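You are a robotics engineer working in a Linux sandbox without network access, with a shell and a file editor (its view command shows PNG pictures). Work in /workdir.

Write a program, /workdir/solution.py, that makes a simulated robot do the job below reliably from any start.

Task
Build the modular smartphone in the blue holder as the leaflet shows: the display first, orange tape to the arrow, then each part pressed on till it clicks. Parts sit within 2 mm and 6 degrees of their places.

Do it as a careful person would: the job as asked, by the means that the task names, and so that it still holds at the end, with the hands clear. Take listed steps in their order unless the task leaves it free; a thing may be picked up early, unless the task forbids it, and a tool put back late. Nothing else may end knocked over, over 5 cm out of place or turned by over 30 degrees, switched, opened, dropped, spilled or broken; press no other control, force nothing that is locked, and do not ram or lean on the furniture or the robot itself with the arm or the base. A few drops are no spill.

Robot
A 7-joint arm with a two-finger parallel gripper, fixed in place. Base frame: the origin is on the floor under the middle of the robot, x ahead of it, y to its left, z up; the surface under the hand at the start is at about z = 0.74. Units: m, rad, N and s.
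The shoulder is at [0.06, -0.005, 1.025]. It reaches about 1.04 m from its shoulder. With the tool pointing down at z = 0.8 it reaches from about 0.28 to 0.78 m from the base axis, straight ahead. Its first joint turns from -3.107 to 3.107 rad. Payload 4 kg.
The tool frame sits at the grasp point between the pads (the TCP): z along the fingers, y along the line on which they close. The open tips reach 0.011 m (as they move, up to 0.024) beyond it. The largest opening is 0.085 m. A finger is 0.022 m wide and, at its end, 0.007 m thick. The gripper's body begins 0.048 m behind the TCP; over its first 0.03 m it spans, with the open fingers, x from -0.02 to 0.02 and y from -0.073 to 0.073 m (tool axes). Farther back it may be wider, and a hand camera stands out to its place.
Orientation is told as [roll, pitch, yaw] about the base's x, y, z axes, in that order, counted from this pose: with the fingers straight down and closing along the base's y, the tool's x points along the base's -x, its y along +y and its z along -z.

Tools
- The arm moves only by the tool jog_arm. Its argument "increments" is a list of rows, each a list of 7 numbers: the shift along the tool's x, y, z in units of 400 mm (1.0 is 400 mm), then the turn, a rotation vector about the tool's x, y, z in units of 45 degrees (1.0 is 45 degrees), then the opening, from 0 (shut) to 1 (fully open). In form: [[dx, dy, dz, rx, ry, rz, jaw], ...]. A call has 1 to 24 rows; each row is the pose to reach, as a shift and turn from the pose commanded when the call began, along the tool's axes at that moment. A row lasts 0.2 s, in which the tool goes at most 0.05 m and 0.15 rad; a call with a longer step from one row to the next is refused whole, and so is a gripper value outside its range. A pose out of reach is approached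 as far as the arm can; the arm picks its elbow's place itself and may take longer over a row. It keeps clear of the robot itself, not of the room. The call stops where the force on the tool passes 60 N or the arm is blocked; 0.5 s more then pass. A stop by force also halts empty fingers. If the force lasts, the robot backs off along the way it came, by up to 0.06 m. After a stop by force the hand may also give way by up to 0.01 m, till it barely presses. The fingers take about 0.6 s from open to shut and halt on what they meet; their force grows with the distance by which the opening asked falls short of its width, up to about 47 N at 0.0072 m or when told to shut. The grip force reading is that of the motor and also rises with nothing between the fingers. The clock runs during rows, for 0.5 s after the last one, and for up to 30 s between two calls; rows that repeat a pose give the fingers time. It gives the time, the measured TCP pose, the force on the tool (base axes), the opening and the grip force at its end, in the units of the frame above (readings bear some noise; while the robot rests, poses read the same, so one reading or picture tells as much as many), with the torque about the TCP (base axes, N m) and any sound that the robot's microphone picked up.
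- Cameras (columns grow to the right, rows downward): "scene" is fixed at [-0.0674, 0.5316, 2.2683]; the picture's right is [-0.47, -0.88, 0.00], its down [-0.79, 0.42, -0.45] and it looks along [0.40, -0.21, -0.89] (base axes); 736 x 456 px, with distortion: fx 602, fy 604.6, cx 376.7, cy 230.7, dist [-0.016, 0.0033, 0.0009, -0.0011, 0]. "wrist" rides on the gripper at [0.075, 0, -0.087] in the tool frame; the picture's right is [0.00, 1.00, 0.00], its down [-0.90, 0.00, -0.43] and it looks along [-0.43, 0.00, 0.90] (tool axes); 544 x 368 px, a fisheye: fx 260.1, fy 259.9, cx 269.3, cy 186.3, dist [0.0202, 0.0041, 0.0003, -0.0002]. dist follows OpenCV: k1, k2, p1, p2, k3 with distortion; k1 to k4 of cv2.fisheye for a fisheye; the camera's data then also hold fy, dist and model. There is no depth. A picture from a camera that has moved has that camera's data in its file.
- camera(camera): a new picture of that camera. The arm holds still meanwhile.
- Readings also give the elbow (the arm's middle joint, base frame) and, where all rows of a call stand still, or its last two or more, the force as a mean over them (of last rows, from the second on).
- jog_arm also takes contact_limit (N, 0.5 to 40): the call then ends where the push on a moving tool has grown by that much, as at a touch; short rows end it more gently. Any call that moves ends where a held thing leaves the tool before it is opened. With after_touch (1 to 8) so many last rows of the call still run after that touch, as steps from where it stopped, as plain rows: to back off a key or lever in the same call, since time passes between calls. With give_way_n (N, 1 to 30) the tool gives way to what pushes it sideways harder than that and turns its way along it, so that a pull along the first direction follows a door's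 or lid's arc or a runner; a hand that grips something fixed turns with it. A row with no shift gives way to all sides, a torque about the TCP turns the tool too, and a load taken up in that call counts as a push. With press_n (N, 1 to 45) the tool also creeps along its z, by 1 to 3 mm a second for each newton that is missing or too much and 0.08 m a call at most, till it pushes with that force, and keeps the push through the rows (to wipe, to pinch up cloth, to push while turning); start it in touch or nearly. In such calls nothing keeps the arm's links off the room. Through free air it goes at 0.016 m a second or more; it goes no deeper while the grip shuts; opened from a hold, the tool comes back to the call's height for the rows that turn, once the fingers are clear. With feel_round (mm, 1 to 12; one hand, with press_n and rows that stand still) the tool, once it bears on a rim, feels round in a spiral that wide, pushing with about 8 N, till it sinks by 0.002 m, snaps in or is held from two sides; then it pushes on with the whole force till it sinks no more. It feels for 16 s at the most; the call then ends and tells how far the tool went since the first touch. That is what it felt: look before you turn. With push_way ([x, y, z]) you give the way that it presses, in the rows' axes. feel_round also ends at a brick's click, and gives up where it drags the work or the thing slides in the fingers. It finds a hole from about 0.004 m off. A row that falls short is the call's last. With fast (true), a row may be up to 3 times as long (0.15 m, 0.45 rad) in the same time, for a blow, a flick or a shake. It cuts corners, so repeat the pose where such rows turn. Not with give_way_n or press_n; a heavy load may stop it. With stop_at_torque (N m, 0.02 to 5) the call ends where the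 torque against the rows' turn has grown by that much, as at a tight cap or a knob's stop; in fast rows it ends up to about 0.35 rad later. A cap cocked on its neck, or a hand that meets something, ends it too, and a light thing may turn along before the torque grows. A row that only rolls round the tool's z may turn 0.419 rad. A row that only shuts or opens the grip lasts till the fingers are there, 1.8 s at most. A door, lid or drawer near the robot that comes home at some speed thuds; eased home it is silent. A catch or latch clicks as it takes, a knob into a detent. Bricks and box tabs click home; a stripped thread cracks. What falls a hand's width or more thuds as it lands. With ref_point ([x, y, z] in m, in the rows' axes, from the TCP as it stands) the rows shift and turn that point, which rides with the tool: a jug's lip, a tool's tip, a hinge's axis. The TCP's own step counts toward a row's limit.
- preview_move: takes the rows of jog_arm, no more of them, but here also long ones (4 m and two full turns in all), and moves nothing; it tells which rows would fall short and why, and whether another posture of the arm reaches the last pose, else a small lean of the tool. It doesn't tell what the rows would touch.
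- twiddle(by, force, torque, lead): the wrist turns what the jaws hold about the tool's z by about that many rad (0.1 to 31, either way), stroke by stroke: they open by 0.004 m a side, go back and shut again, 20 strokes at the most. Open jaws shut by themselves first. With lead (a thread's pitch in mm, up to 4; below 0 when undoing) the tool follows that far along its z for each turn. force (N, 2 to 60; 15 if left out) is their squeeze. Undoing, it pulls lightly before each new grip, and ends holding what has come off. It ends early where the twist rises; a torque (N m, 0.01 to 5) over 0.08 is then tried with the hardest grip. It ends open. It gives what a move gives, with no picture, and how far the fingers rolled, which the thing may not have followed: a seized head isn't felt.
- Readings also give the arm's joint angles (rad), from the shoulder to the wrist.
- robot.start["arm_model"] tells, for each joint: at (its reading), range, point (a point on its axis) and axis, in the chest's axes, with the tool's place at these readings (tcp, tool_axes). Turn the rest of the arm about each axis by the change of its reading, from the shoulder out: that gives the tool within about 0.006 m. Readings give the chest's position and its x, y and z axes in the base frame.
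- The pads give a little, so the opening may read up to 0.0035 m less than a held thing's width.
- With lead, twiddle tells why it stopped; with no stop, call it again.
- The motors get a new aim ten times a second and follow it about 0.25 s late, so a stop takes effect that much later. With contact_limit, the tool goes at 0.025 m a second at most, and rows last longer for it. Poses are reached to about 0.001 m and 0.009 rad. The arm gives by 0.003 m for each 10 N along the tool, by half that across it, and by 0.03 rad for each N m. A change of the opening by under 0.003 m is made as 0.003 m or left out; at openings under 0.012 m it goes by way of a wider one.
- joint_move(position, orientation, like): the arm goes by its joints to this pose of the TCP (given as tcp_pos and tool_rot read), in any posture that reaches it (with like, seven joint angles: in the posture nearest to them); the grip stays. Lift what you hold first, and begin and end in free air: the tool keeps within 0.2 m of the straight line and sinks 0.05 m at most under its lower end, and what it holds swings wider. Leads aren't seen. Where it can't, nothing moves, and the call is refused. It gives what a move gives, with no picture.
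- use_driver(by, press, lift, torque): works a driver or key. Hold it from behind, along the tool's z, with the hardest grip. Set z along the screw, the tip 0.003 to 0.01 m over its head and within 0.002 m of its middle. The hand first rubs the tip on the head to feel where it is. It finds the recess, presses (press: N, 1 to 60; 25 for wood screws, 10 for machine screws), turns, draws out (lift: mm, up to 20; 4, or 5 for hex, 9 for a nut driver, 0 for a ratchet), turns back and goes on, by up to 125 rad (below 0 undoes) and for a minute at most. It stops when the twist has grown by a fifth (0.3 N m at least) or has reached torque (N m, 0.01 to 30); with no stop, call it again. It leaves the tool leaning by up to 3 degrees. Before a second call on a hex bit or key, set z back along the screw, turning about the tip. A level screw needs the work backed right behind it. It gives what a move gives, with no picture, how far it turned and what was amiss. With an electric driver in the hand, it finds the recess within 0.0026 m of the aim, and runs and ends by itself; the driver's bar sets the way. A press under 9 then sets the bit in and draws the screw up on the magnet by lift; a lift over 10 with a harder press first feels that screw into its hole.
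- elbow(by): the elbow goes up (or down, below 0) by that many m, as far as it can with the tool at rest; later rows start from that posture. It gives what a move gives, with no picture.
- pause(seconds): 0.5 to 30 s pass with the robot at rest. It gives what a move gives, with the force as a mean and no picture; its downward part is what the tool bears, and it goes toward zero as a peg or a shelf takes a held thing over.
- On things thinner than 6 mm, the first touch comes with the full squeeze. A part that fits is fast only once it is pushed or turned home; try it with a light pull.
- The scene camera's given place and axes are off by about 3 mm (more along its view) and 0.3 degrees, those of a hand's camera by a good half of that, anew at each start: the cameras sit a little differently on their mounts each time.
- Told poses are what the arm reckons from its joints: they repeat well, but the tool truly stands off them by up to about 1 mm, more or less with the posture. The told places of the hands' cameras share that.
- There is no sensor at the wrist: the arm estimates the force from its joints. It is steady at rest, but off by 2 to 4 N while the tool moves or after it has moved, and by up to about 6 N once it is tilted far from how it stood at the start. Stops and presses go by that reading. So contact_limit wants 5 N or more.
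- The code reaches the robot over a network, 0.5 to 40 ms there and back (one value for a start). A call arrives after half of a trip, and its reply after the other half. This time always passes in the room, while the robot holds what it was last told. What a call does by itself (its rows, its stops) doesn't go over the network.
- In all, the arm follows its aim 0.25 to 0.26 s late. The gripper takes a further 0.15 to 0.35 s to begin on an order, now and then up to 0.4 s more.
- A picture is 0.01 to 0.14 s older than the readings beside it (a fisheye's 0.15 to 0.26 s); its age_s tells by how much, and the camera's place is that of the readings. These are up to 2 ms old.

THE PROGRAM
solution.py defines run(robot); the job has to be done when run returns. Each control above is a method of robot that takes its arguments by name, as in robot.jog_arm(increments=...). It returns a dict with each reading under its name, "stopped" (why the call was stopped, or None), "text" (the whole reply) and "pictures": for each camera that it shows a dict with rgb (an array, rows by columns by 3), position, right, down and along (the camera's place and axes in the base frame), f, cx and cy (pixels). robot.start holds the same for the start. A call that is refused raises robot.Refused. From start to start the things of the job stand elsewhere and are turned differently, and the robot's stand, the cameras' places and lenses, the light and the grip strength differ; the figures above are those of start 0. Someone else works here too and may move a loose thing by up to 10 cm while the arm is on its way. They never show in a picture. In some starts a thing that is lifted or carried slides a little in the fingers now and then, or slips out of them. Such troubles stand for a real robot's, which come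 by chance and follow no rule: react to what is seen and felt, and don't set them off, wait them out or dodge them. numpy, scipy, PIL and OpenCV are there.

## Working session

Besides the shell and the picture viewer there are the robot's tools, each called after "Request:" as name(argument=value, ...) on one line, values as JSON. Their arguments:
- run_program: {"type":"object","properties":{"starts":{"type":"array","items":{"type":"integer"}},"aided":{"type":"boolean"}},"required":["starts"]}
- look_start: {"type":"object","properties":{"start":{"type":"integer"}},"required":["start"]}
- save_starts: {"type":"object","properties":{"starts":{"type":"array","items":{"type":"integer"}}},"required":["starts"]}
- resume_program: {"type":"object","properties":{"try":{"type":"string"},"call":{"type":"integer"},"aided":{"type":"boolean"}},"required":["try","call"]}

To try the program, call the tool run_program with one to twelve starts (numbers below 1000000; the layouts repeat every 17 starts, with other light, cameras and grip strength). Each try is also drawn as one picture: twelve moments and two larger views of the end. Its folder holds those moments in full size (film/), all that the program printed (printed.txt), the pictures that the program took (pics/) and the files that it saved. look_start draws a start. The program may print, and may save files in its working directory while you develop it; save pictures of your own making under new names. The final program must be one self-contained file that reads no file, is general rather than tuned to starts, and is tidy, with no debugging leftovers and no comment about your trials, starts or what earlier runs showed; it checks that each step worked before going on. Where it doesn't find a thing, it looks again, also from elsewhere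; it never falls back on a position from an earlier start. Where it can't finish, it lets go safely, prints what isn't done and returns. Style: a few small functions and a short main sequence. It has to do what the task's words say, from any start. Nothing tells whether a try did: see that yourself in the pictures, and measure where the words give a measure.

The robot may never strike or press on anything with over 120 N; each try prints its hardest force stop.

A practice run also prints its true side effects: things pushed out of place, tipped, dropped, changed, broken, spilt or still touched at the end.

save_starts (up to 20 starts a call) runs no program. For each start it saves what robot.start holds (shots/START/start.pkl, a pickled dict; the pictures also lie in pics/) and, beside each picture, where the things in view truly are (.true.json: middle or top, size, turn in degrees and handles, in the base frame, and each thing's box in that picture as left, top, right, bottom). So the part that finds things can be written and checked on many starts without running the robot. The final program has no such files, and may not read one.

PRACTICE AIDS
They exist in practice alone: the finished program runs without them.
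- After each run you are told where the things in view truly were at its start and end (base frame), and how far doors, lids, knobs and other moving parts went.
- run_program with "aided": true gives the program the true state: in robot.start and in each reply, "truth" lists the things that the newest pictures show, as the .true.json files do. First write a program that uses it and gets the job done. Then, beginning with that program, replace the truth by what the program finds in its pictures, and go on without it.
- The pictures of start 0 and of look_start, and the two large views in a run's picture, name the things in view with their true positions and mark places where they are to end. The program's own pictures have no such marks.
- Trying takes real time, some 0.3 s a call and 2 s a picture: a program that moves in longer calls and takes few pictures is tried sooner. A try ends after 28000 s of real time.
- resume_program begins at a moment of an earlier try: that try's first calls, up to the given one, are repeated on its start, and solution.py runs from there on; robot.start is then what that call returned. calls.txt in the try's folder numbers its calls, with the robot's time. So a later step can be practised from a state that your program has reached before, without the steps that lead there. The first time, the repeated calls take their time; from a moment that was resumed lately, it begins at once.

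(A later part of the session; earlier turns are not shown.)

View /workdir/view/a.png

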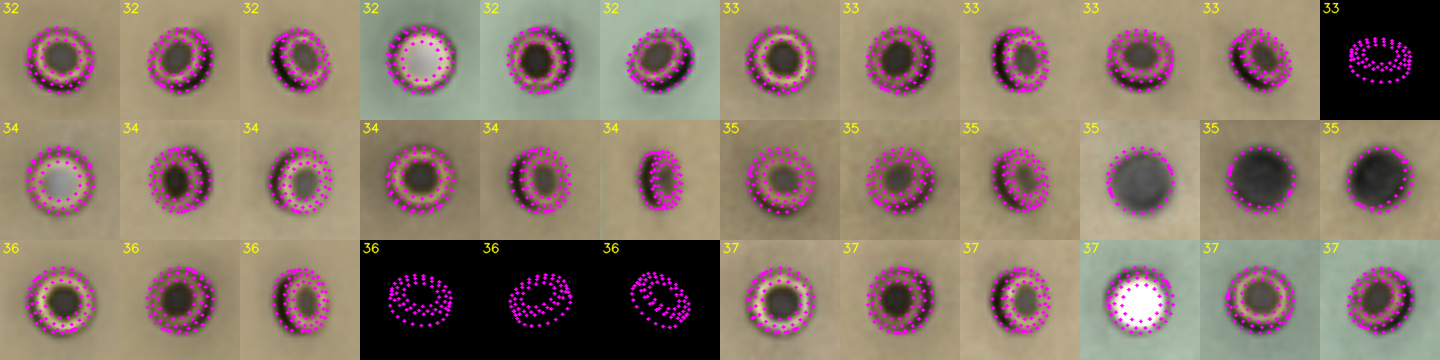

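```bash
cd /workdir && ls && wc -l src/*.py && cat src/a_geometry.py src/b_pictures.py src/c_shapes.py
```

```text
data
dev
mk.sh
pics
runs
shots
solution.py
src
src_v1
start0
view
  113 src/a_geometry.py
  134 src/b_pictures.py
  237 src/c_shapes.py
   36 src/d_parts.py
  136 src/e_hand.py
   84 src/f_holder.py
  151 src/g_bench.py
   99 src/h_grips.py
  155 src/i_task.py
 1145 total
import numpy as np
import cv2
from collections import namedtuple
from itertools import islice, product
from scipy.optimize import least_squares
from scipy.spatial import cKDTree
from scipy.spatial.distance import cdist
from scipy.spatial.transform import Rotation as Rot

# ---------------------------------------------------------------- geometry

MM = 0.001
OPEN = 0.085
TABLE, MAT, STAND = 0.740, 0.745, 0.752
UP = np.array([0.0, 0.0, 1.0])
STILL = np.zeros(3)
TOOL_DOWN = np.diag([-1.0, 1.0, -1.0])
SHOULDER = np.array([0.06, -0.005, 1.025])
WRIST_BEHIND_TCP, EASY_REACH, FULL_REACH = 0.3095, 0.702, 0.726
CAMERA_AT = np.array([0.0751, 0.0, -0.0874])
CAMERA_AXES = np.array([[0, 1, 0], [-0.90283, 0, -0.43], [-0.43, 0, 0.90283]]).T


class Pose(namedtuple('Pose', 'centre axes')):
    """Where a thing is: its middle, and its own axes as columns."""

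    def place(self, points):
        return self.centre + points @ self.axes.T

    def moved(self, shift, turn=STILL):
        return Pose(self.centre + shift, Rot.from_rotvec(turn).as_matrix() @ self.axes)

    def carrying(self, inner):
        """The pose of a thing whose pose within this one is given."""
        return Pose(self.place(inner.centre), self.axes @ inner.axes)

    def within(self, outer):
        return Pose((self.centre - outer.centre) @ outer.axes, outer.axes.T @ self.axes)

    def turn_to(self, other):
        return Rot.from_matrix(other.axes @ self.axes.T).as_rotvec()

    @property
    def yaw(self):
        return heading(self.axes[:, 0])

    @property
    def tilt(self):
        return np.arccos(np.clip(self.axes[2, 2], -1, 1))


def about(axis, angle):
    return Rot.from_euler(axis, angle).as_matrix()


def tool_axes(angles):
    return Rot.from_euler('xyz', angles).as_matrix() @ TOOL_DOWN


def tool_angles(tool):
    """Roll, pitch and yaw, the yaw counted so that the wrist gets there without winding up."""
    roll, pitch, yaw = Rot.from_matrix(tool.axes @ TOOL_DOWN).as_euler('xyz')
    away = heading(tool.centre - SHOULDER)
    return np.array([roll, pitch, away + (yaw - away) % (2 * np.pi)])


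def wrap(angle, period=2 * np.pi):
    return (angle + period / 2) % period - period / 2


def heading(vector):
    return np.arctan2(vector[1], vector[0])


def at_height(p, z):
    return np.array([p[0], p[1], z])


def apart(p, q):
    """Horizontal distance."""
    return np.linalg.norm((p - q)[..., :2], axis=-1)


def grid(*ranges):
    return np.stack(np.meshgrid(*ranges), -1).reshape(-1, len(ranges))


def tip_reach(opening):
    """How far the fingertips stand out beyond the TCP at this opening."""
    return np.sqrt(0.0575 ** 2 - (opening / 2 - 0.0055) ** 2) - 0.033


def hand_hull(opening):
    """The corners of the fingertips, the knuckles and the wrist with its camera, in the tool's axes."""
    tips, knuckles = opening / 2 + 0.007, opening / 3 + 0.045
    return np.vstack([grid([-0.011, 0.011], [-tips, tips], [tip_reach(opening)]),
                      grid([-0.02, 0.02], [-knuckles, knuckles], [-0.05]),
                      grid([-0.045, 0.095], [-0.035, 0.035], [-0.085])])


def box(size):
    return grid(*[[-0.5, 0.5]] * 3) * size


def strain(tool):
    """0 for a pose within easy reach, up to 1 with the arm nearly stretched, 9 or more out of reach."""
    wound = abs(tool_angles(tool)[2] - heading(tool.centre - SHOULDER) - np.pi)
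    wrist = tool.place(-WRIST_BEHIND_TCP * UP)
    cramped = apart(wrist, SHOULDER) < (0.23 if wrist[2] > SHOULDER[2] else 0.3)
    stretch = max(0, (np.linalg.norm(wrist - SHOULDER) - EASY_REACH) / (FULL_REACH - EASY_REACH))
    return stretch + 9 * (wound > 2.5 or cramped or stretch > 1)


# ---------------------------------------------------------------- pictures

# Each colour's RGB in plain light and under glare, when the mat is (144, 160, 143).
COLOURS = {
    'mat': ((144, 160, 143), (172, 190, 171)), 'table': ((175, 160, 127), (200, 184, 150)),
    'black': ((45, 44, 43), (90, 88, 85)), 'slate': ((70, 70, 73), (120, 122, 125)),
    'grey': ((190, 189, 186), (245, 243, 238)),
    'orange': ((215, 118, 55), (245, 172, 118)), 'copper': ((200, 118, 55), (235, 212, 140)),
    'gold': ((215, 180, 90), (235, 228, 185)), 'red': ((178, 68, 62), (205, 115, 108)),
    'blue': ((62, 98, 160), (110, 170, 220)), 'purple': ((105, 72, 140), (140, 112, 172)),
    'green': ((50, 95, 62), (108, 138, 116)), 'teal': ((45, 138, 132), (100, 190, 186)),
}
COLOUR_NAMES = [*COLOURS, 'dark', 'light', 'glass', 'ground']
GROUND = COLOUR_NAMES.index('ground')
MAT_HUE, TABLE_HUE = np.array([-0.105, -0.115]), np.array([0.09, -0.23])


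def colour_table():
    """For each colour name, how well each RGB value (at 6 bits a channel) agrees with it."""
    def lab(rgb):
        return cv2.cvtColor(np.float32(np.clip(rgb, 0, 255) / 255)[None], cv2.COLOR_RGB2Lab)[0] * [0.4, 1, 1]

    values = np.indices((64, 64, 64)).reshape(3, -1).T * 4 + 2
    gaps = []
    for plain, glaring in np.array(list(COLOURS.values())):
        looks = [np.linspace(0.5 * plain, plain, 8)] + [np.linspace(plain, glaring, 12) * k for k in (0.9, 1, 1.12)]
        gaps.append(cdist(lab(values), lab(np.vstack(looks)), 'sqeuclidean').min(1))
    table = np.exp((np.min(gaps, 0) - gaps) / 25 - np.array(gaps) / 1500)
    brightness = values @ [0.3, 0.6, 0.1]
    darkness = np.clip((135 - brightness) / 40, 0, 1)
    return np.float32([*table, darkness, np.clip((brightness - 80) / 40, 0, 1), table[2:5].max(0), table[:2].max(0)])


AGREEMENT = colour_table()


def hues(rgb):
    logs = np.log(cv2.blur(np.float32(rgb), (5, 5)) + 1)
    return logs[..., [0, 2]] - logs[..., [1]]


def white_balance(rgb):
    """The channel gains that give both the mats and the table their known hues."""
    seen, casts = cKDTree(hues(rgb)[::3, ::3].reshape(-1, 2)), grid(*[np.arange(-0.35, 0.35, 0.01)] * 2)
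    counts = [seen.query_ball_point(hue + casts, 0.025, return_length=True) + 1 for hue in (MAT_HUE, TABLE_HUE)]
    return np.exp(-np.insert(casts[np.prod(counts, 0).argmax()], 1, 0))


class Picture:
    """A picture of the hand camera, with the poses of camera and tool."""

    def __init__(self, data, mount, gains, opening):
        self.data = data
        self.told = Rot.from_matrix(np.array([data['right'], data['down'], data['along']]).T).as_matrix()
        axes = self.told @ CAMERA_AXES.T
        self.tool = Pose(data['position'] - axes @ CAMERA_AT, axes)
        self.set_mount(mount)
        rgb = data['rgb'] * gains
        rgb[data['rgb'].min(2) > 235] = 255
        ground = np.linalg.norm(hues(rgb)[:, :, None] - [MAT_HUE, TABLE_HUE], axis=-1).min(-1) < 0.04
        self.rgb = np.float32(rgb * 160 / np.median(rgb[ground, 1] if ground.any() else 160))
        levels = np.clip(cv2.resize(self.rgb, None, fx=2, fy=2), 0, 255).astype(np.int32) // 4
        self.codes = levels @ np.int32([4096, 64, 1])
        self.clear = self.clear_view(opening)
        self.holder = np.zeros_like(self.clear)

    def set_mount(self, mount):
        self.eye = self.data['position'] + self.told @ mount[:3]
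        self.axes = self.told @ Rot.from_rotvec(mount[3:]).as_matrix()

    def project(self, points):
        d, k = self.data, self.data['dist'].tolist()
        x, y, z = np.moveaxis((points - self.eye.astype(points.dtype)) @ self.axes.astype(points.dtype), -1, 0)
        r = np.hypot(x, y) + 1e-12
        t = np.arctan2(r, z)
        t2 = t * t
        s = t * (1 + t2 * (k[0] + t2 * (k[1] + t2 * (k[2] + t2 * k[3])))) / r
        return np.stack([d['cx'] + d['f'] * x * s, d['cy'] + d['fy'] * y * s], -1)

    def clear_view(self, opening):
        """Mask, at twice the picture's size, of what neither the gripper nor the lens rim hides."""
        mask = np.zeros(self.codes.shape, np.uint8)
        cv2.circle(mask, (int(2 * self.data['cx']), int(2 * self.data['cy'])), int(2.06 * self.data['f']), 1, -1)
        inner, tip = opening / 2 - 0.5 * MM, tip_reach(opening) + MM
        boxes = [grid([-0.03, 0.03], [-0.07, 0.07], [-0.06, -0.045])]
        for side in (-1, 1):
            finger = grid([-0.012, 0.012], [side * inner, side * (inner + 0.009)], [-0.02, tip])
            knuckle = grid([-0.02, 0.02], [side * inner, side * (inner + 0.035)], [-0.05, tip - 0.035])
            boxes += [finger, knuckle]
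        mask[[0, -1]] = mask[:, [0, -1]] = 0
        return mask.astype(bool) & ~np.any([self.cover(self.tool.place(corners)) for corners in boxes], 0)

    def cover(self, corners):
        """Mask of what a convex thing with these corners covers."""
        hull = cv2.convexHull(np.int32(2 * self.project(corners)))
        return cv2.fillConvexPoly(np.zeros(self.codes.shape, np.uint8), hull, 1).astype(bool)

    def cells(self, points):
        pixels = (2 * self.project(points) + 1).astype(np.int32)
        return pixels[..., 1].clip(0, len(self.codes) - 1), pixels[..., 0].clip(0, self.codes.shape[1] - 1)

    def shows(self, points, colours):
        """How well the picture agrees with these colours at these points, and which points are in clear view.
        The holder and all on it count as ground."""
        cells = self.cells(points)
        return np.maximum(AGREEMENT[colours, self.codes[cells]], (colours == GROUND) & self.holder[cells]), self.clear[cells]

    def clutter(self, points):
        """How uneven the picture is at these points: 0 on bare ground, 1 on edges."""
        slopes = [np.linalg.norm(self.edge_probe(points, step) - self.edge_probe(points, -step), axis=-1) for step in np.eye(2) * 2]
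        return np.where(self.clear[self.cells(points)], np.clip(np.hypot(*slopes) / 30 - 0.3, 0, 1), 0.2).mean()

    def edge_probe(self, points, step):
        return cv2.remap(self.rgb, np.float32(self.project(points) + step)[None], None, cv2.INTER_LINEAR)[0]

    def edges(self, points, tangents, reach):
        """The strongest near edge within reach (pixels) of each point: its pixel, its normal, and whether there is one."""
        pixels = self.project(points)
        along = self.project(points + tangents * 1e-4) - pixels
        along /= np.linalg.norm(along, axis=1, keepdims=True) + 1e-12
        across = along[:, ::-1] * [1, -1]
        steps = np.arange(-reach - 1, reach + 1.01, 0.25)
        lines = pixels[:, None] + steps[:, None] * across[:, None]
        profile = np.mean([cv2.remap(self.rgb, np.float32(lines + side * along[:, None]), None, cv2.INTER_CUBIC)
                           for side in (-0.7, 0, 0.7)], 0)
        slope = np.linalg.norm(profile[:, 6:] - profile[:, :-6], axis=2)
        peaks = (slope[:, 1:-1] >= slope[:, :-2]) & (slope[:, 1:-1] >= slope[:, 2:])
        best = (slope[:, 1:-1] * peaks * np.exp(-(steps[4:-4] / reach) ** 2)).argmax(1) + 1
        before, peak, after = (slope[np.arange(len(best)), best + k] for k in (-1, 0, 1))
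        shift = steps[best + 3] + 0.25 * np.clip(0.5 * (before - after) / np.minimum(before - 2 * peak + after, -1e-6), -1, 1)
        found = (peak >= np.maximum(before, after)) & (peak > 10) & self.clear[self.cells(points)]
        return pixels + across * shift[:, None], across, found


# ---------------------------------------------------------------- shapes, and finding them in pictures

Layer = namedtuple('Layer', 'colour length width radius u v bottom top', defaults=(0, 0, None, None))
UPRIGHT = [np.eye(3)]
LYING = np.array([2 * MM, 2 * MM, 2 * MM, 0, 0, 0.1])
LEANING = np.array([2 * MM, 2 * MM, 2 * MM, 0.15, 0.15, 0.1])


def disc(colour, across, u=0, v=0, **heights):
    return Layer(colour, across, across, across / 2, u, v, **heights)


def outside(layer, points):
    """Signed distance from a layer's outline."""
    excess = np.abs(points[:, :2] - [layer.u, layer.v]) - [layer.length / 2, layer.width / 2] + layer.radius
    return np.linalg.norm(np.maximum(excess, 0), axis=1) + np.minimum(excess.max(1), 0) - layer.radius


def outline(layer, count):
    """Points evenly spread round a layer, with their outward normals."""
    angles = (np.arange(201) + 0.5) * np.pi / 100
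    circle = np.c_[np.cos(angles), np.sin(angles)]
    core = np.array([layer.length, layer.width]) / 2 - layer.radius
    dense = np.sign(circle) * core + layer.radius * circle
    way = np.r_[0, np.cumsum(np.linalg.norm(np.diff(dense, axis=0), axis=1))]
    points = np.array([np.interp((np.arange(count) + 0.5) / count * way[-1], way, c) for c in dense.T]).T
    normals = points - points.clip(-core, core)
    normals /= np.linalg.norm(normals, axis=1, keepdims=True)
    return np.c_[points + [layer.u, layer.v], np.zeros(count)], np.c_[normals, np.zeros(count)]


class Shape:
    """A body and the layers on its top (in mm), as sample points round its middle (in m).

    A sample is a row: a point, the normal of a face that must be in view, the normal of one that must not,
    then a tangent (edges) or the number of its layer (spots).
    """

    def __init__(self, height, body, *layers):
        self.size = np.array([body.length, body.width, height]) * MM
        self.round = body.radius * 2 == body.length
        self.middle = UP * height / 2
        self.pitch = np.clip(self.size[:2].min() / 6, 2 * MM, 6 * MM)
        body = body._replace(bottom=body.bottom or 0, top=body.top or height)
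        self.layers = [body] + [layer._replace(top=layer.top or body.top) for layer in layers]
        self.colours = np.array([COLOUR_NAMES.index(layer.colour) for layer in self.layers])
        self.edges = np.vstack([self.rim(layer) for layer in self.layers] + [self.corners(body)])
        self.spots, self.shares = self.faces()
        self.around = self.surround(body)

    def rows(self, points, *columns):
        return np.hstack([(points - self.middle) * MM] + [np.broadcast_to(c, (len(points), np.shape(c)[-1])) for c in columns])

    def rim(self, layer):
        """The edges round a layer's top and, if it is thick, round its underside."""
        points, normals = outline(layer, int(np.clip((layer.length + layer.width) * 0.8, 12, 72)))
        tangents, top = np.cross(UP, normals), points + UP * layer.top
        rows = [self.rows(top, UP, -UP, tangents)]
        if layer.bottom is not None:
            bottom = points + UP * layer.bottom
            rows += [self.rows(top, normals, UP, tangents),
                     self.rows(bottom, normals, -UP, tangents), self.rows(bottom, -UP, UP, tangents)]
        return np.vstack(rows)

    def corners(self, body):
        """The upright edges of a box, or those of a cylinder's silhouette."""
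        step = np.pi / (16 if self.round else 4)
        angles, heights = grid(np.arange(step, 2 * np.pi, 2 * step), np.linspace(body.bottom, body.top, 7)[1::2]).T
        before, own, after = (about('z', angles + turn)[:, :, 0] for turn in (-step, 0, step))
        core = np.array([body.length / 2 - body.radius, body.width / 2 - body.radius, 0])
        points = np.sign(own) * core + own * body.radius + np.outer(heights, UP)
        return np.vstack([self.rows(points, before, after if self.round else -before, UP), self.rows(points, after, before, UP)])

    def surround(self, body):
        """Points just outside the body's silhouette."""
        points, normals = outline(body, 32)
        rows = []
        for height, face in ((body.top, UP), (body.bottom, -UP)):
            beyond = points + UP * height + 1.8 * (normals + face)
            rows += [self.rows(beyond, face, normals, [0]), self.rows(beyond, normals, face, [0])]
        return np.vstack(rows)

    def faces(self):
        """Spots on the layers, the underside and the sides, and the share of the top that each layer takes."""
        body = self.layers[0]
        points = grid(np.linspace(-0.5, 0.5, 61) * body.length, np.linspace(-0.5, 0.5, 47) * body.width, [0])
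        points = np.random.default_rng(0).permutation(points)
        gaps = np.array([outside(layer, points) for layer in self.layers])
        rows, shares = [], []
        for number, layer in enumerate(self.layers):
            margin = np.minimum(-gaps[number], gaps[number + 1:].min(0, initial=99))
            shares.append(np.mean(margin > 0))
            own = points[margin > min(margin.max() * 0.5, 1.5)][:12 if number else 30]
            rows.append(self.rows(own + UP * layer.top, UP, -UP, [number]))
        sides, normals = outline(body, 40)
        rows += [self.rows(points[gaps[0] < -1.5][:30] + UP * body.bottom, -UP, UP, [0]),
                 self.rows(sides + UP * (body.bottom + body.top) / 2, normals, -normals, [0])]
        return np.vstack(rows), np.array(shares)

    @property
    def rests(self):
        """The ways in which it can lie on level ground: upright, upside down and, unless it is large, on a side."""
        sides = [about('x', np.pi / 2), about('y', np.pi / 2), about('x', -np.pi / 2), about('y', -np.pi / 2)]
        return [np.eye(3), about('x', np.pi)] + sides[:1 if self.round else 4 * (self.size[:2].min() < 0.02)]

    @property
    def leans(self):
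        """The ways in which it can lean against something, half-way between two rests if it is small."""
        angles = [0.8, 2.35] if self.size[:2].min() < 0.02 else [0.2, np.pi - 0.2]
        return [about('x', angle) @ turn for angle in angles for turn in about('z', np.arange(1 if self.round else 4) * np.pi / 2)]

    def half_height(self, axes):
        return np.abs(axes[2]) @ self.size / 2


def in_view(samples, eyes):
    """Which samples count from these eye points (in the shape's own axes)."""
    def facing(normals):
        return eyes @ normals.T > (samples[:, :3] * normals).sum(1)

    return facing(samples[:, 3:6]) & ~facing(samples[:, 6:9])


def likeness(shape, pictures, centres, axes):
    """From 0 to 1 for each pose (all with the same side up): its layers show their colours, with bare ground around."""
    spots = shape.spots[shape.spots[:, 3:6] @ axes[0, 2] > 0.6]
    layers = spots[:, 9].astype(int)
    numbers = np.unique(layers)
    scores = 0
    for picture in pictures:
        def shown(samples, colours):
            agree, clear = picture.shows(np.float32(samples[:, :3] @ axes.transpose(0, 2, 1) + centres[:, None]), colours)
            return agree * clear + 0.4 * ~clear

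        agree = shown(spots, shape.colours[layers])
        agree = np.array([agree[:, layers == number].mean(1) for number in numbers])
        body, ground = shown(shape.around, np.array([shape.colours[0], GROUND])[:, None, None])
        due = in_view(shape.around, np.einsum('ni,nij->nj', picture.eye - centres, axes))
        around = ((0.5 * (1 - body) + 0.5 * ground) * due).sum(1) / due.sum(1)
        scores += np.average(agree, 0, shape.shares[numbers]) * (0.35 + 0.65 * agree.mean(0)) * around
    return scores / len(pictures)


def search(shape, pictures, places, rests, freedom=LYING):
    """The likeliest poses of a shape that rests in one of these ways at one of these places, with their marks, best first."""
    pitch = shape.pitch
    seeds = []
    for rest in rests:
        centres = places + UP * shape.half_height(rest)
        probes = centres[:, None] + grid([-1, 0, 1], [-1, 0, 1], [0]) * pitch
        colours = np.unique(shape.colours[shape.colours < len(COLOURS)])[:, None, None]
        shown = [(agree.max(0) * clear).mean(1) for agree, clear in (picture.shows(probes, colours) for picture in pictures)]
        centres = centres[np.mean(shown, 0) > 0.3]
        yaws = [0] if shape.round and abs(rest[2, 2]) > 0.9 else np.arange(0, 2 * np.pi, 2 * pitch / shape.size.max())
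        for turn in about('z', yaws) @ rest if len(centres) else []:
            scores = likeness(shape, pictures, centres, np.broadcast_to(turn, (len(centres), 3, 3)))
            seeds += [(scores[k], Pose(centres[k], turn)) for k in np.argsort(-scores)[:20 + 100 // len(yaws)] if scores[k] > 0.1]
    kept = []
    for _, pose in sorted(seeds, key=lambda seed: -seed[0]):
        rivals = [other for other in kept if apart(other.centre, pose.centre) < 3.5 * pitch]
        if len(kept) < 6 + 4 * len(rests) and len(rivals) < 2 + 2 * len(rests) \
                and all(np.trace(other.axes.T @ pose.axes) < 2 for other in rivals):
            kept.append(pose)
    return ranked(shape, [climb(shape, pictures, pose) for pose in kept], pictures, freedom)


def ranked(shape, poses, pictures, freedom):
    """Fit and grade each of these poses; gives marks and poses, best first."""
    poses = [fit(shape, pose, pictures, freedom) for pose in poses]
    return sorted(((grade(shape, pose, pictures), pose) for pose in poses), key=lambda found: -found[0])


def polish(shape, pose, pictures, freedom):
    """Fit again from poses close by, and from its quarter turns, while that betters the mark; gives mark and pose."""
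    mark = 0
    sizes = np.r_[[1.3 * MM] * 3, [3 * MM / shape.size.max()] * 3]
    for _ in range(4):
        steps = [k * step for step in np.diag(sizes)[freedom > 0] for k in (1, -1, 3, -3)[:2 if mark > 0.6 or not mark else 4]]
        poses = [Pose(pose.centre, pose.axes @ turn) for turn in about('z', np.arange(4) * np.pi / 2)]
        poses += [pose.moved(step[:3], step[3:]) for step in steps]
        before, (mark, pose) = mark, ranked(shape, poses, pictures, freedom)[0]
        if mark < before + 0.01:
            break
    return mark, pose


def climb(shape, pictures, pose):
    """Shift a pose, also along the first picture's line of sight, and turn it on the level till it is likeliest."""
    ray = (pose.centre - pictures[0].eye) / (pose.centre - pictures[0].eye)[2]
    scan = grid([0], [0], sorted(np.arange(-14, 24, 2) * MM, key=abs), [0])
    nudges = grid([0, -1, 1], [0, -1, 1], [0], [0, -1, 1]) * shape.pitch
    for steps in [nudges * 0.5, scan, nudges * 0.4, nudges * 0.25, scan, nudges * 0.2, nudges * 0.1, nudges * 0.05]:
        centres = pose.centre + steps[:, :3] * [1, 1, 0] + steps[:, 2:3] * ray
        axes = about('z', steps[:, 3] * 2 / shape.size.max()) @ pose.axes
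        above = centres[:, 2] - shape.half_height(pose.axes) > TABLE - 3 * MM
        best = (likeness(shape, pictures, centres, axes) * above - np.abs(steps[:, 2])).argmax()
        pose = Pose(centres[best], axes[best])
    return pose


def grade(shape, pose, pictures):
    """How well a pose explains the pictures' colours and edges, from 0 to 1."""
    due = sum(in_view(shape.edges, (picture.eye - pose.centre) @ pose.axes).sum() for picture in pictures)
    on_edge = np.exp(-edge_misfit(shape, pose, pictures, 1.5)(pose) ** 2).sum() / due
    return likeness(shape, pictures, pose.centre[None], pose.axes[None])[0] ** 0.7 * on_edge


def edge_misfit(shape, pose, pictures, reach):
    """Find the shape's edges near a pose; gives a function that tells how far they are from any pose's (pixels)."""
    matches = []
    for picture in pictures:
        edges = shape.edges[in_view(shape.edges, (picture.eye - pose.centre) @ pose.axes)]
        pixels, across, found = picture.edges(pose.place(edges[:, :3]), edges[:, 9:] @ pose.axes.T, reach)
        matches.append((picture, edges[found, :3], pixels[found], across[found]))
    return lambda other: np.concatenate([((picture.project(other.place(points)) - pixels) * across).sum(1)
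                                         for picture, points, pixels, across in matches])


def fit(shape, pose, pictures, freedom):
    """Fit a pose to the edges in the pictures; freedom is how far it may shift and turn, along and about x, y, z."""
    start, change = pose, np.zeros(6)

    def changed(x):
        return start.moved(*(x * freedom).reshape(2, 3))

    for reach in (3, 2, 1.5, 1.5):
        misfit = edge_misfit(shape, changed(change), pictures, reach)
        errors = misfit(changed(change))
        slopes = np.array([misfit(changed(change + step)) - errors for step in np.eye(6) * 0.01]).T / 0.01
        step = np.zeros(6)
        for _ in range(6):
            weighted = slopes.T / (1 + ((errors + slopes @ step) / 0.4) ** 2)
            step = -np.linalg.solve(weighted @ slopes + 0.1 * np.eye(6), weighted @ errors + 0.1 * change)
        change += step
    return changed(change)
```

```bash
cd /workdir && cat src/d_parts.py src/e_hand.py
```

```text
# ---------------------------------------------------------------- the holder and the parts, as the leaflet shows them

HOLDER = Shape(16, Layer('blue', 170, 96, 6.4, top=8), Layer('black', 122, 48, 4.3, bottom=8, top=16),
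               *(disc('grey', 6.25, u, v, top=9.1) for u, v in grid([-78, 78], [-41, 41])))
ARROW = grid([74.5, 76, 77.5], [-1.5, 0, 1.5], [0]) * MM
TAPE = Layer('orange', 14, 30, 0.3, 50)
SOCKETS = [Layer(colour, 4, 6, 0.3, u, v)
           for colour, u, v in [('purple', 12.8, 17), ('gold', 12.8, 1), ('red', 12.8, -16), ('copper', -12.8, -2)]]
RING = Shape(4, disc('black', 13.6), disc('light', 11.4), disc('glass', 8.2))

# seat: the place of the part's underside, in mm from the middle of the pad's top, u towards the arrow.
# across: the part's axis along which the jaws close. tips: the fingertips' height over its underside (mm).
Part = namedtuple('Part', 'name shape seat across tips turnable clicks', defaults=[True, True])
PARTS = [
    Part('display', Shape(2.7, Layer('black', 134, 60, 7), Layer('slate', 120, 50, 2), TAPE), (0, 0, 0), 1, -2, False, False),
    Part('core frame', Shape(4.6, Layer('grey', 134, 60, 7, top=2.3), TAPE, Layer('copper', 59, 9, 0.3, -10)), (0, 0, 2.7), 1, -1.5, False),
    Part('vibration motor', Shape(6, disc('grey', 12), disc('red', 7.6)), (-54, -18, 5), 0, 1.5),
    Part('charging port', Shape(6, Layer('blue', 16, 14, 0.8), Layer('grey', 6.4, 8.4, 0.3, -4.8)), (-54, -2, 5), 0, 1.5, False),
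    Part('speaker', Shape(6, Layer('black', 16, 16, 1.2)), (-54, 16, 5), 0, 1.5),
    Part('module bracket', Shape(5, Layer('grey', 18, 53.5, 0.5, bottom=3.5, top=4.8)), (-54, 0, 8), 0, 0.5),
    Part('logic board', Shape(3, Layer('green', 41, 52, 0.8, top=1.6), *SOCKETS), (42.7, 0, 5), 1, -1, False),
    Part('SIM holder', Shape(5, Layer('grey', 12, 14, 0.8), Layer('gold', 8, 10, 0.3)), (29.9, -17, 7), 0, 0.5),
    Part('radio shield', Shape(5, Layer('copper', 12, 9, 0.8)), (29.9, -2, 7), 0, 0.5),
    Part('processor shield', Shape(5, Layer('grey', 12, 18, 0.8)), (29.9, 15, 7), 0, 0.5),
    Part('earpiece', Shape(5, Layer('red', 12, 16, 0.8), Layer('grey', 7, 12.5, 2)), (55.5, -16, 7), 0, 0.5),
    Part('zoom camera', Shape(5, Layer('gold', 12, 11, 0.8), disc('dark', 8.2)), (55.5, 1, 7), 0, 0.5),
    Part('wide camera', Shape(5, Layer('purple', 12, 14, 0.8), disc('dark', 9.4)), (55.5, 17, 7), 0, 0.5),
    Part('battery', Shape(6, Layer('grey', 56, 42, 1), Layer('gold', 4, 41, 0.3, 26)), (-10, 0, 5), 1, 1.5, False),
    Part('charging coil', Shape(5, Layer('black', 40, 45.6, 0.5, bottom=3.5), disc('copper', 36.4), disc('dark', 15)), (-12, 0, 8), 1, 0.7),
    Part('back shell', Shape(10, Layer('teal', 134, 60, 7), disc('dark', 8.5, 55.5, 17), disc('dark', 8.5, 55.5, 1)), (0, 0, 5), 1, 3, False),
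    Part('camera bezel', Shape(4, Layer('grey', 17, 33, 3, top=3), disc('dark', 9, 0, 8), disc('dark', 9, 0, -8)), (55.5, 9, 15), 0, -1),
    Part('first lens ring', RING, (55.5, 17, 18), 0, 0.2),
    Part('second lens ring', RING, (55.5, 1, 18), 0, 0.2),
]


# ---------------------------------------------------------------- the hand

class Unfinished(Exception):
    """The job cannot be carried on."""


class Hand:
    """Moves the tool by base-frame poses, takes pictures, and keeps the latest readings."""

    def __init__(self, robot):
        self.robot, self.reply = robot, robot.start
        self.opening, self.snaps, self.pops = OPEN, 0, 0
        self.mount, self.gains, self.offsets = np.zeros(6), None, []

    @property
    def pose(self):
        offset = np.mean(self.offsets, 0) if self.offsets else 0
        return Pose(np.array(self.reply['tcp_pos']) + offset, tool_axes(self.reply['tool_rot']))

    @property
    def push(self):
        return self.reply['wrist_force'][2]

    def holds(self, width):
        return self.reply['grasp_force'] > 4 and -4 * MM < self.reply['gripper_width'] - width < 1.5 * MM

    def note(self, reply):
        """Keep a reply and count the parts heard to snap in and to pop out; False if its move was stopped."""
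        self.reply = reply
        self.snaps += str(reply.get('heard')).count('snap')
        self.pops += str(reply.get('heard')).count('pop')
        return not reply['stopped']

    def look(self):
        self.note(self.robot.pause(seconds=0.5))
        data = self.robot.camera(camera='wrist')['pictures']['wrist']
        if self.gains is None:
            self.gains = white_balance(data['rgb'])
        picture = Picture(data, self.mount, self.gains, self.reply['gripper_width'])
        self.offsets.append(picture.tool.centre - self.reply['tcp_pos'])
        return picture

    def jog(self, steps, **options):
        """Run (shift, turn) steps, given in base axes from the present pose; False if they were stopped."""
        axes = self.pose.axes
        rows = [[*(shift @ axes / 0.4), *(turn @ axes / (np.pi / 4)), self.opening / OPEN] for shift, turn in steps]
        return self.note(self.robot.jog_arm(increments=np.array(rows).tolist(), **options))

    def set_opening(self, opening):
        self.opening = float(np.clip(opening, 0, OPEN))
        self.jog([(STILL, STILL)] * 3)

    def go(self, goal, step=0.04, **options):
        """Move in a straight line, by so much a row; False if the move was stopped."""
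        for _ in range(8):
            now = self.pose
            shift, start, swing = goal.centre - now.centre, tool_angles(now), tool_angles(goal) - tool_angles(now)
            count = int(max(np.linalg.norm(shift) / step, np.abs(swing).sum() / 0.14)) + 1
            shares = np.minimum(np.arange(1, min(count + 1, 24) + 1) / count, 1)
            steps = [(shift * s, now.turn_to(Pose(None, tool_axes(start + swing * s)))) for s in shares]
            if not self.jog(steps, **options):
                return False
            if count <= 24 and np.linalg.norm(goal.centre - self.pose.centre) < 4 * MM and np.abs(self.pose.turn_to(goal)).max() < 0.03:
                return True
        return False

    def unwind(self):
        """Bring the arm into its usual posture, high over the bench."""
        self.rise(0.88)
        self.note(self.robot.joint_move(position=[0.52, 0.12, 1.06], orientation=[0, 0.2, np.pi], like=[0.2, 0.3, 0, 1.2, 0, 1.3, 0]))

    def travel(self, goal, step=0.04):
        """Move through free air. The tool is levelled for a wide turn, lest the wrist flip, and a stuck arm is unwound."""
        for attempt in range(3):
            (_, pitch, yaw), (_, last_pitch, last_yaw) = tool_angles(self.pose), tool_angles(goal)
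            stages = [goal]
            if abs(last_yaw - yaw) > 0.35 and max(abs(pitch), abs(last_pitch)) > 0.4:
                middle = at_height((self.pose.centre + goal.centre) / 2, max(self.pose.centre[2], goal.centre[2]))
                middle -= at_height(middle - SHOULDER, 0) * max(0, 1 - 0.66 / apart(middle, SHOULDER))
                stages[:0] = [Pose(middle, tool_axes([0, 0, turn])) for turn in (yaw, last_yaw)]
            if all(self.go(stage, step) for stage in stages):
                return True
            if 'left the tool' in str(self.reply['stopped']) and self.reply['grasp_force'] < 4:
                break
            if attempt == 1 or not self.reply['stopped']:
                self.unwind()
        return False

    def settle(self, goal):
        """Take up the joints' slack till the tool stands at the goal, or bears on something."""
        rest = self.push
        for _ in range(7):
            shift, turn = (goal.centre - self.pose.centre).clip(-0.02, 0.02), self.pose.turn_to(goal).clip(-0.1, 0.1)
            if np.abs(shift).max() < 0.4 * MM and np.abs(turn).max() < 0.007 or self.push > rest + 7:
                break
            self.jog([(0.8 * shift, 0.6 * turn * (np.abs(turn) > 0.004))])

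    def rise(self, height):
        """Go straight up till the TCP is at least this high."""
        now = self.pose
        return now.centre[2] > height - 2 * MM or self.go(Pose(at_height(now.centre, height), now.axes), step=0.012)

    def bear_down(self, goal, force, deepest=1.5 * MM):
        """Go down on a goal's line and push straight, against the arm's give, till a click, this force or this depth
        under the goal. Gives the step that takes the push off again."""
        arms = [goal.centre - SHOULDER, goal.centre - self.reply['elbow']]
        bends = [np.cross(arm, UP) / 1300 for arm in arms]
        give = sum(np.cross(bend, arm) for bend, arm in zip(bends, arms)) + 0.0003 * UP
        rest, snaps, aim, load = self.push, self.snaps, self.pose.centre[2], 0
        for _ in range(60):
            height, push = self.pose.centre[2], self.push - rest
            if push > force or height < goal.centre[2] - deepest or self.snaps > snaps:
                break
            stride = give[2] * np.clip((force - push) / 3, 2.5, 6)
            aim -= stride
            more = (max(0, (height - aim - stride / 2) / give[2]) if push > 2.5 else 0) - load
            shift = -give * more if load + more else 0.5 * (goal.centre - self.pose.centre)
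            load += more
            if not self.jog([(at_height(shift, -stride), -sum(bends) * more)] * 2):
                return STILL, STILL
        if self.snaps > snaps:
            self.jog([(STILL, STILL)] * 3)
        return at_height(give * load, max(self.pose.centre[2] - aim, 0)), sum(bends) * load

    def ease_off(self, shift, turn):
        if not self.reply['stopped']:
            self.jog([(shift * share, turn * share) for share in (0.3, 0.6, 0.85, 1, 1)])

    def press(self, goal, force, deepest=1.5 * MM):
        """Bear down and ease off; gives the height over the goal at which the push ended."""
        back = self.bear_down(goal, force, deepest)
        height = self.pose.centre[2] - goal.centre[2]
        self.ease_off(*back)
        return height
```

```bash
cd /workdir && cat src/f_holder.py src/g_bench.py
```

```text
# ---------------------------------------------------------------- finding the holder

TRAVEL = 0.812
CALIBRATION_VIEWS = [(180, 0, (0, 0.11, 0.1)), (180, 0, (0, -0.11, 0.1)), (90, 0.1, (-0.08, 0, 0.1)), (90, 0, (0, 0, 0.08)),
                     (180, 0.5, (0, 0, 0.07)), (270, 0.45, (0, 0, 0.07)), (270, 0, (-0.1, 0, 0.1)), (270, 0, (0, 0, 0.08)),
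                     (180, 0, (0, 0, 0.07))]


def viewpoint(p, yaw, pitch):
    """A tool pose at p, pitched otherwise and drawn in as far as the reach demands."""
    for extra, pull in grid([*np.arange(0, 0.55, 0.05), -0.1, -0.2, -0.3], np.arange(0, 0.3, 0.01)):
        tool = Pose(p - pull * at_height(p - SHOULDER, 0), tool_axes([0, pitch + extra, yaw]))
        if not strain(tool):
            return tool
    return Pose(p, tool_axes([0, 0, yaw]))


def area(centre, reach, pitch):
    span = np.arange(-reach, reach + 1e-9, pitch)
    places = grid(span, span, [0]) + centre
    return places[apart(places, centre) < reach]


def find_holder(hand):
    """Look for the blue holder from above, and from other places till it is seen."""
    hand.unwind()
    for x, y in [(0.55, 0.0), (0.55, 0.3), (0.45, -0.25), (0.4, 0.15), (0.4, 0.45)]:
        hand.go(viewpoint(np.array([x, y, 1.05]), np.pi, 0.35))
        picture = hand.look()
        found = search(HOLDER, [picture], area(at_height(picture.eye, TABLE), 0.4, HOLDER.pitch), UPRIGHT)
        if found and found[0][0] > 0.4:
            return found[0][1]
    raise Unfinished('the blue holder was not found')


def calibrate(hand, holder):
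    """View the holder from all round and touch its pad; fits the camera's mount and gives the pose of the pad's top."""
    pictures = []
    for yaw, pitch, offset in CALIBRATION_VIEWS:
        hand.go(viewpoint(holder.centre + offset, np.radians(yaw), pitch))
        pictures.append(hand.look())
    holder = fit_mount(hand, holder, pictures, None)
    hand.set_opening(0)
    touch = Pose(holder.centre + UP * (8 * MM + tip_reach(0)), tool_axes([0, 0, np.pi]))
    hand.go(touch.moved(UP * 6 * MM), step=0.012)
    hand.settle(touch.moved(UP * 5 * MM))
    error = hand.press(touch, 7, deepest=5 * MM)
    hand.rise(TRAVEL)
    if abs(error) > 4.5 * MM:
        raise Unfinished("the holder's pad was not felt where it was seen")
    holder = fit_mount(hand, holder, pictures, holder.centre[2] + error)
    return towards_arrow(holder, pictures).moved(UP * 8 * MM)


def fit_mount(hand, holder, pictures, height):
    """Fit the holder's pose and the camera's mount together; height is that of the holder's middle, if known."""
    def misfits(x):
        for picture in pictures:
            picture.set_mount(x[4:])
        known = 0 if height is None else (holder.centre[2] + x[2] - height) / (0.02 * MM)
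        return np.r_[misfit(holder.moved(x[:3], UP * x[3])), known, x[4:] / scale[4:] * 0.3]

    scale = np.array([MM, MM, MM, 0.005] + [MM] * 3 + [0.005] * 3)
    for reach in (9, 6, 4, 3, 2, 1.5, 1.5):
        misfit = edge_misfit(HOLDER, holder, pictures, reach)
        start = np.r_[0, 0, 0 if height is None else height - holder.centre[2], 0, hand.mount]
        x = least_squares(misfits, start, x_scale=scale, loss='cauchy', f_scale=reach / 4).x
        misfits(x)
        holder, hand.mount = holder.moved(x[:3], UP * x[3]), x[4:]
    if grade(HOLDER, holder, pictures) < 0.25:
        raise Unfinished('the blue holder could not be measured')
    return holder


def towards_arrow(holder, pictures):
    """The holder's pose, with its long axis pointing to the end that bears the orange arrow."""
    ends = [holder, holder.moved(STILL, UP * np.pi)]
    orange = [np.mean([np.prod(picture.shows(end.place(ARROW), COLOUR_NAMES.index('orange')), 0) for picture in pictures])
              for end in ends]
    if abs(orange[0] - orange[1]) < 0.15:
        raise Unfinished("the holder's arrow was not seen")
    return ends[np.argmax(orange)]


# ---------------------------------------------------------------- finding the parts

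SURE, LIKELY, POSSIBLE = 0.7, 0.5, 0.4
HOLDER_HULL = grid(np.linspace(-0.085, 0.085, 9), np.linspace(-0.048, 0.048, 5), [-0.016, 0])


class Bench:
    """The holder's pad, the parts fitted so far, and pictures of the bench in which to look for the others."""

    def __init__(self, hand):
        self.hand, self.fitted, self.close = hand, 0, []
        self.pad = calibrate(hand, find_holder(hand))
        self.survey(0)

    def seat(self, part):
        return self.pad.carrying(Pose(np.array(part.seat) * MM + UP * part.shape.size[2] / 2, np.eye(3)))

    def on_holder(self, points, margin):
        u, v, _ = np.abs((points - self.pad.centre) @ self.pad.axes).T
        return (u < 0.085 + margin) & (v < 0.048 + margin)

    def grounds(self, p, reach, pitch):
        """Places round p on which a part may rest: the table, mats and stands, or the holder and what is fitted in it."""
        places = area(at_height(p, self.pad.centre[2] - 8 * MM), reach, pitch)
        inside = self.on_holder(places, 0)
        solids = [(self.pad.moved(-UP * 8 * MM), np.array([122, 48, 16]) * MM)]
        for pose, size in solids + [(self.seat(part), part.shape.size) for part in PARTS[:self.fitted]]:
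            over = (np.abs((places - pose.centre) @ pose.axes)[:, :2] < size[:2] / 2).all(1)
            places[over, 2] = pose.centre[2] + size[2] / 2
        return np.vstack([places[inside]] + [places[~inside] * [1, 1, 0] + UP * level for level in (TABLE, MAT, STAND)])

    def on_stand(self, part, pose):
        return abs(pose.centre[2] - part.shape.half_height(pose.axes) - STAND) < 3 * MM and not self.on_holder(pose.centre, 0)

    def risk(self, tool, opening):
        """0 if the arm reaches a pose with the hand clear of the leaflet and over the things on the bench, else more."""
        hull = tool.place(hand_hull(opening))
        x, _, z = (hull - self.pad.centre).T
        low = np.where(self.on_holder(hull, 0.025), 0.028, 0.003)[4:] - z[4:]
        return strain(tool) + 30 * max(0, *(x - 0.125 - 0.45 * z)) + 200 * max(0, *low)

    def look_from(self, tool):
        self.hand.rise(TRAVEL)
        self.hand.opening = OPEN
        if self.hand.reply['joint angles'][5] < 0.1:
            self.hand.unwind()
        self.hand.travel(tool)
        picture = self.hand.look()
        picture.holder = picture.cover(self.pad.place(HOLDER_HULL))
        return picture

    def survey(self, shift):
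        """Take pictures of the whole bench, from places shifted by so much."""
        sideways = np.array([0.3, 0.15, 0, -0.15, -0.3]) + shift
        stations = [(-0.2, y, 0.3) for y in sideways] + [(-0.03, y, 0.4) for y in sideways[::-1]]
        self.emptied = []
        self.pictures = [self.look_from(viewpoint(at_height(self.pad.centre + [x - abs(shift) / 2, y, 0], 0.87), np.pi, pitch))
                         for x, y, pitch in stations]

    def close_views(self, p, span):
        """Three pictures of a thing of this span at p: from the middle, and from both sides, where it glares less."""
        side = np.copysign([0, 0.085, 0], self.hand.pose.centre[1] - p[1])
        pictures = []
        for aside in (side, -side, STILL):
            views = [(0.3 * pitch + 4 * back, Pose(at_height(p + aside - [np.sin(pitch) * 0.05 + back, 0, 0], TRAVEL + span / 7),
                                                   tool_axes([0, pitch, np.pi])))
                     for pitch, back in grid(np.arange(0, 0.8, 0.05), np.arange(0, 0.2, 0.02))]
            pictures.insert(0, self.look_from(min(views, key=lambda view: view[0] + self.risk(view[1], OPEN))[1]))
        return pictures

    def guesses(self, part, pictures, rests, holder_too):
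        """Where these pictures seem to show a part, best first."""
        found = []
        for picture in pictures:
            places = area(at_height(picture.eye, MAT + 3 * MM), 0.22, part.shape.pitch)
            x, y, _ = (places - self.pad.centre).T
            places = places[(x > -0.25) & (x < 0.15) & (np.abs(y) < 0.45) & (holder_too | ~self.on_holder(places, 0))]
            found += search(part.shape, [picture], places, rests)
        seen = [] if holder_too else list(self.emptied)
        for mark, pose in sorted(found, key=lambda entry: -entry[0]):
            if mark > 0.3 and all(apart(pose.centre, place) > 0.015 for place in seen):
                seen.append(pose.centre)
                yield pose.centre

    def inspect(self, part, p, reach):
        """Look closely for a part within reach of p; gives its mark, 0 if it is another part, and its pose."""
        shape = part.shape
        self.close = self.close_views(p, shape.size.max())
        places = self.grounds(p, reach + shape.size.max() / 4, shape.pitch / (1.5 if shape.round else 1))
        mark, pose = 0, None
        for rests, freedom, weight in ((UPRIGHT, LYING, 1), (shape.rests[1:], LYING, 0.83), (UPRIGHT, LEANING, 0.9), (shape.leans, LEANING, 0.8)):
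            found = [seen for _, seen in search(shape, self.close, places, rests, freedom) if not self.is_fitted(seen)]
            for own, seen in (polish(shape, seen, self.close, freedom) for seen in found[:1]):
                if own * weight > mark:
                    mark, pose = own * weight, seen
            if mark > (LIKELY if pose and self.on_stand(part, pose) and rests is UPRIGHT else SURE):
                break
        if not pose:
            return 0, None
        if self.is_fitted(pose) or (mark < SURE or pose.tilt > 0.1) and self.rival_mark(part, pose) > mark:
            return 0, None
        return mark, pose

    def is_fitted(self, pose):
        """Whether this is where one of the small parts has been fitted."""
        return any(np.linalg.norm(pose.centre - self.seat(part).centre) < 3 * MM for part in PARTS[2:self.fitted])

    def rival_mark(self, part, pose):
        """The best mark that another loose part, standing upright, gets at this place in the close views."""
        marks = [0]
        for shape in {other.shape for other in PARTS[self.fitted:]} - {part.shape}:
            places = area(at_height(pose.centre, STAND), shape.size.max() / 2, shape.pitch)
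            marks += [mark for mark, rival in search(shape, self.close, places, UPRIGHT)[:1]
                      if (np.abs(pose.within(rival).centre) < shape.size / 2 + [0, 0, 4 * MM]).all()]
        return max(marks)

    def leads(self, part, near):
        """Ever wider searches for a part, each as the places at which to look closely and how far round them."""
        if near is None:
            yield self.guesses(part, self.pictures, UPRIGHT, False), 0.02
            yield self.guesses(part, self.pictures, part.shape.rests, False), 0.02
        else:
            yield [near], 0.04
            yield self.guesses(part, self.close, part.shape.rests, True), 0.02
        for shift in (0.04, -0.04, 0):
            self.survey(shift)
            yield self.guesses(part, self.pictures, part.shape.rests, True), 0.02

    def locate(self, part, near):
        """The pose of a part, measured in close views; near is about where it was let go, if it has been handled."""
        for places, reach in self.leads(part, near):
            best, pose = POSSIBLE, None
            for p in islice(places, 5):
                mark, seen = self.inspect(part, p, reach)
                if mark > LIKELY and apart(seen.centre, p) < 0.025:
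                    return seen
                if mark > best:
                    best, pose = mark, seen
            if pose:
                mark, pose = self.inspect(part, pose.centre, 0.01)
                if mark > POSSIBLE:
                    return pose
        raise Unfinished(f'the {part.name} was not found')

    def free_place(self):
        """The barest place on the table in front of the holder."""
        places = at_height(self.pad.centre, TABLE) + grid([-0.11, -0.14], [0, -0.04, 0.04], [0])
        picture = min(self.pictures, key=lambda picture: apart(picture.eye, places[0]))
        return min(places, key=lambda p: round(picture.clutter(area(p, 0.04, 2 * MM)), 2))
```

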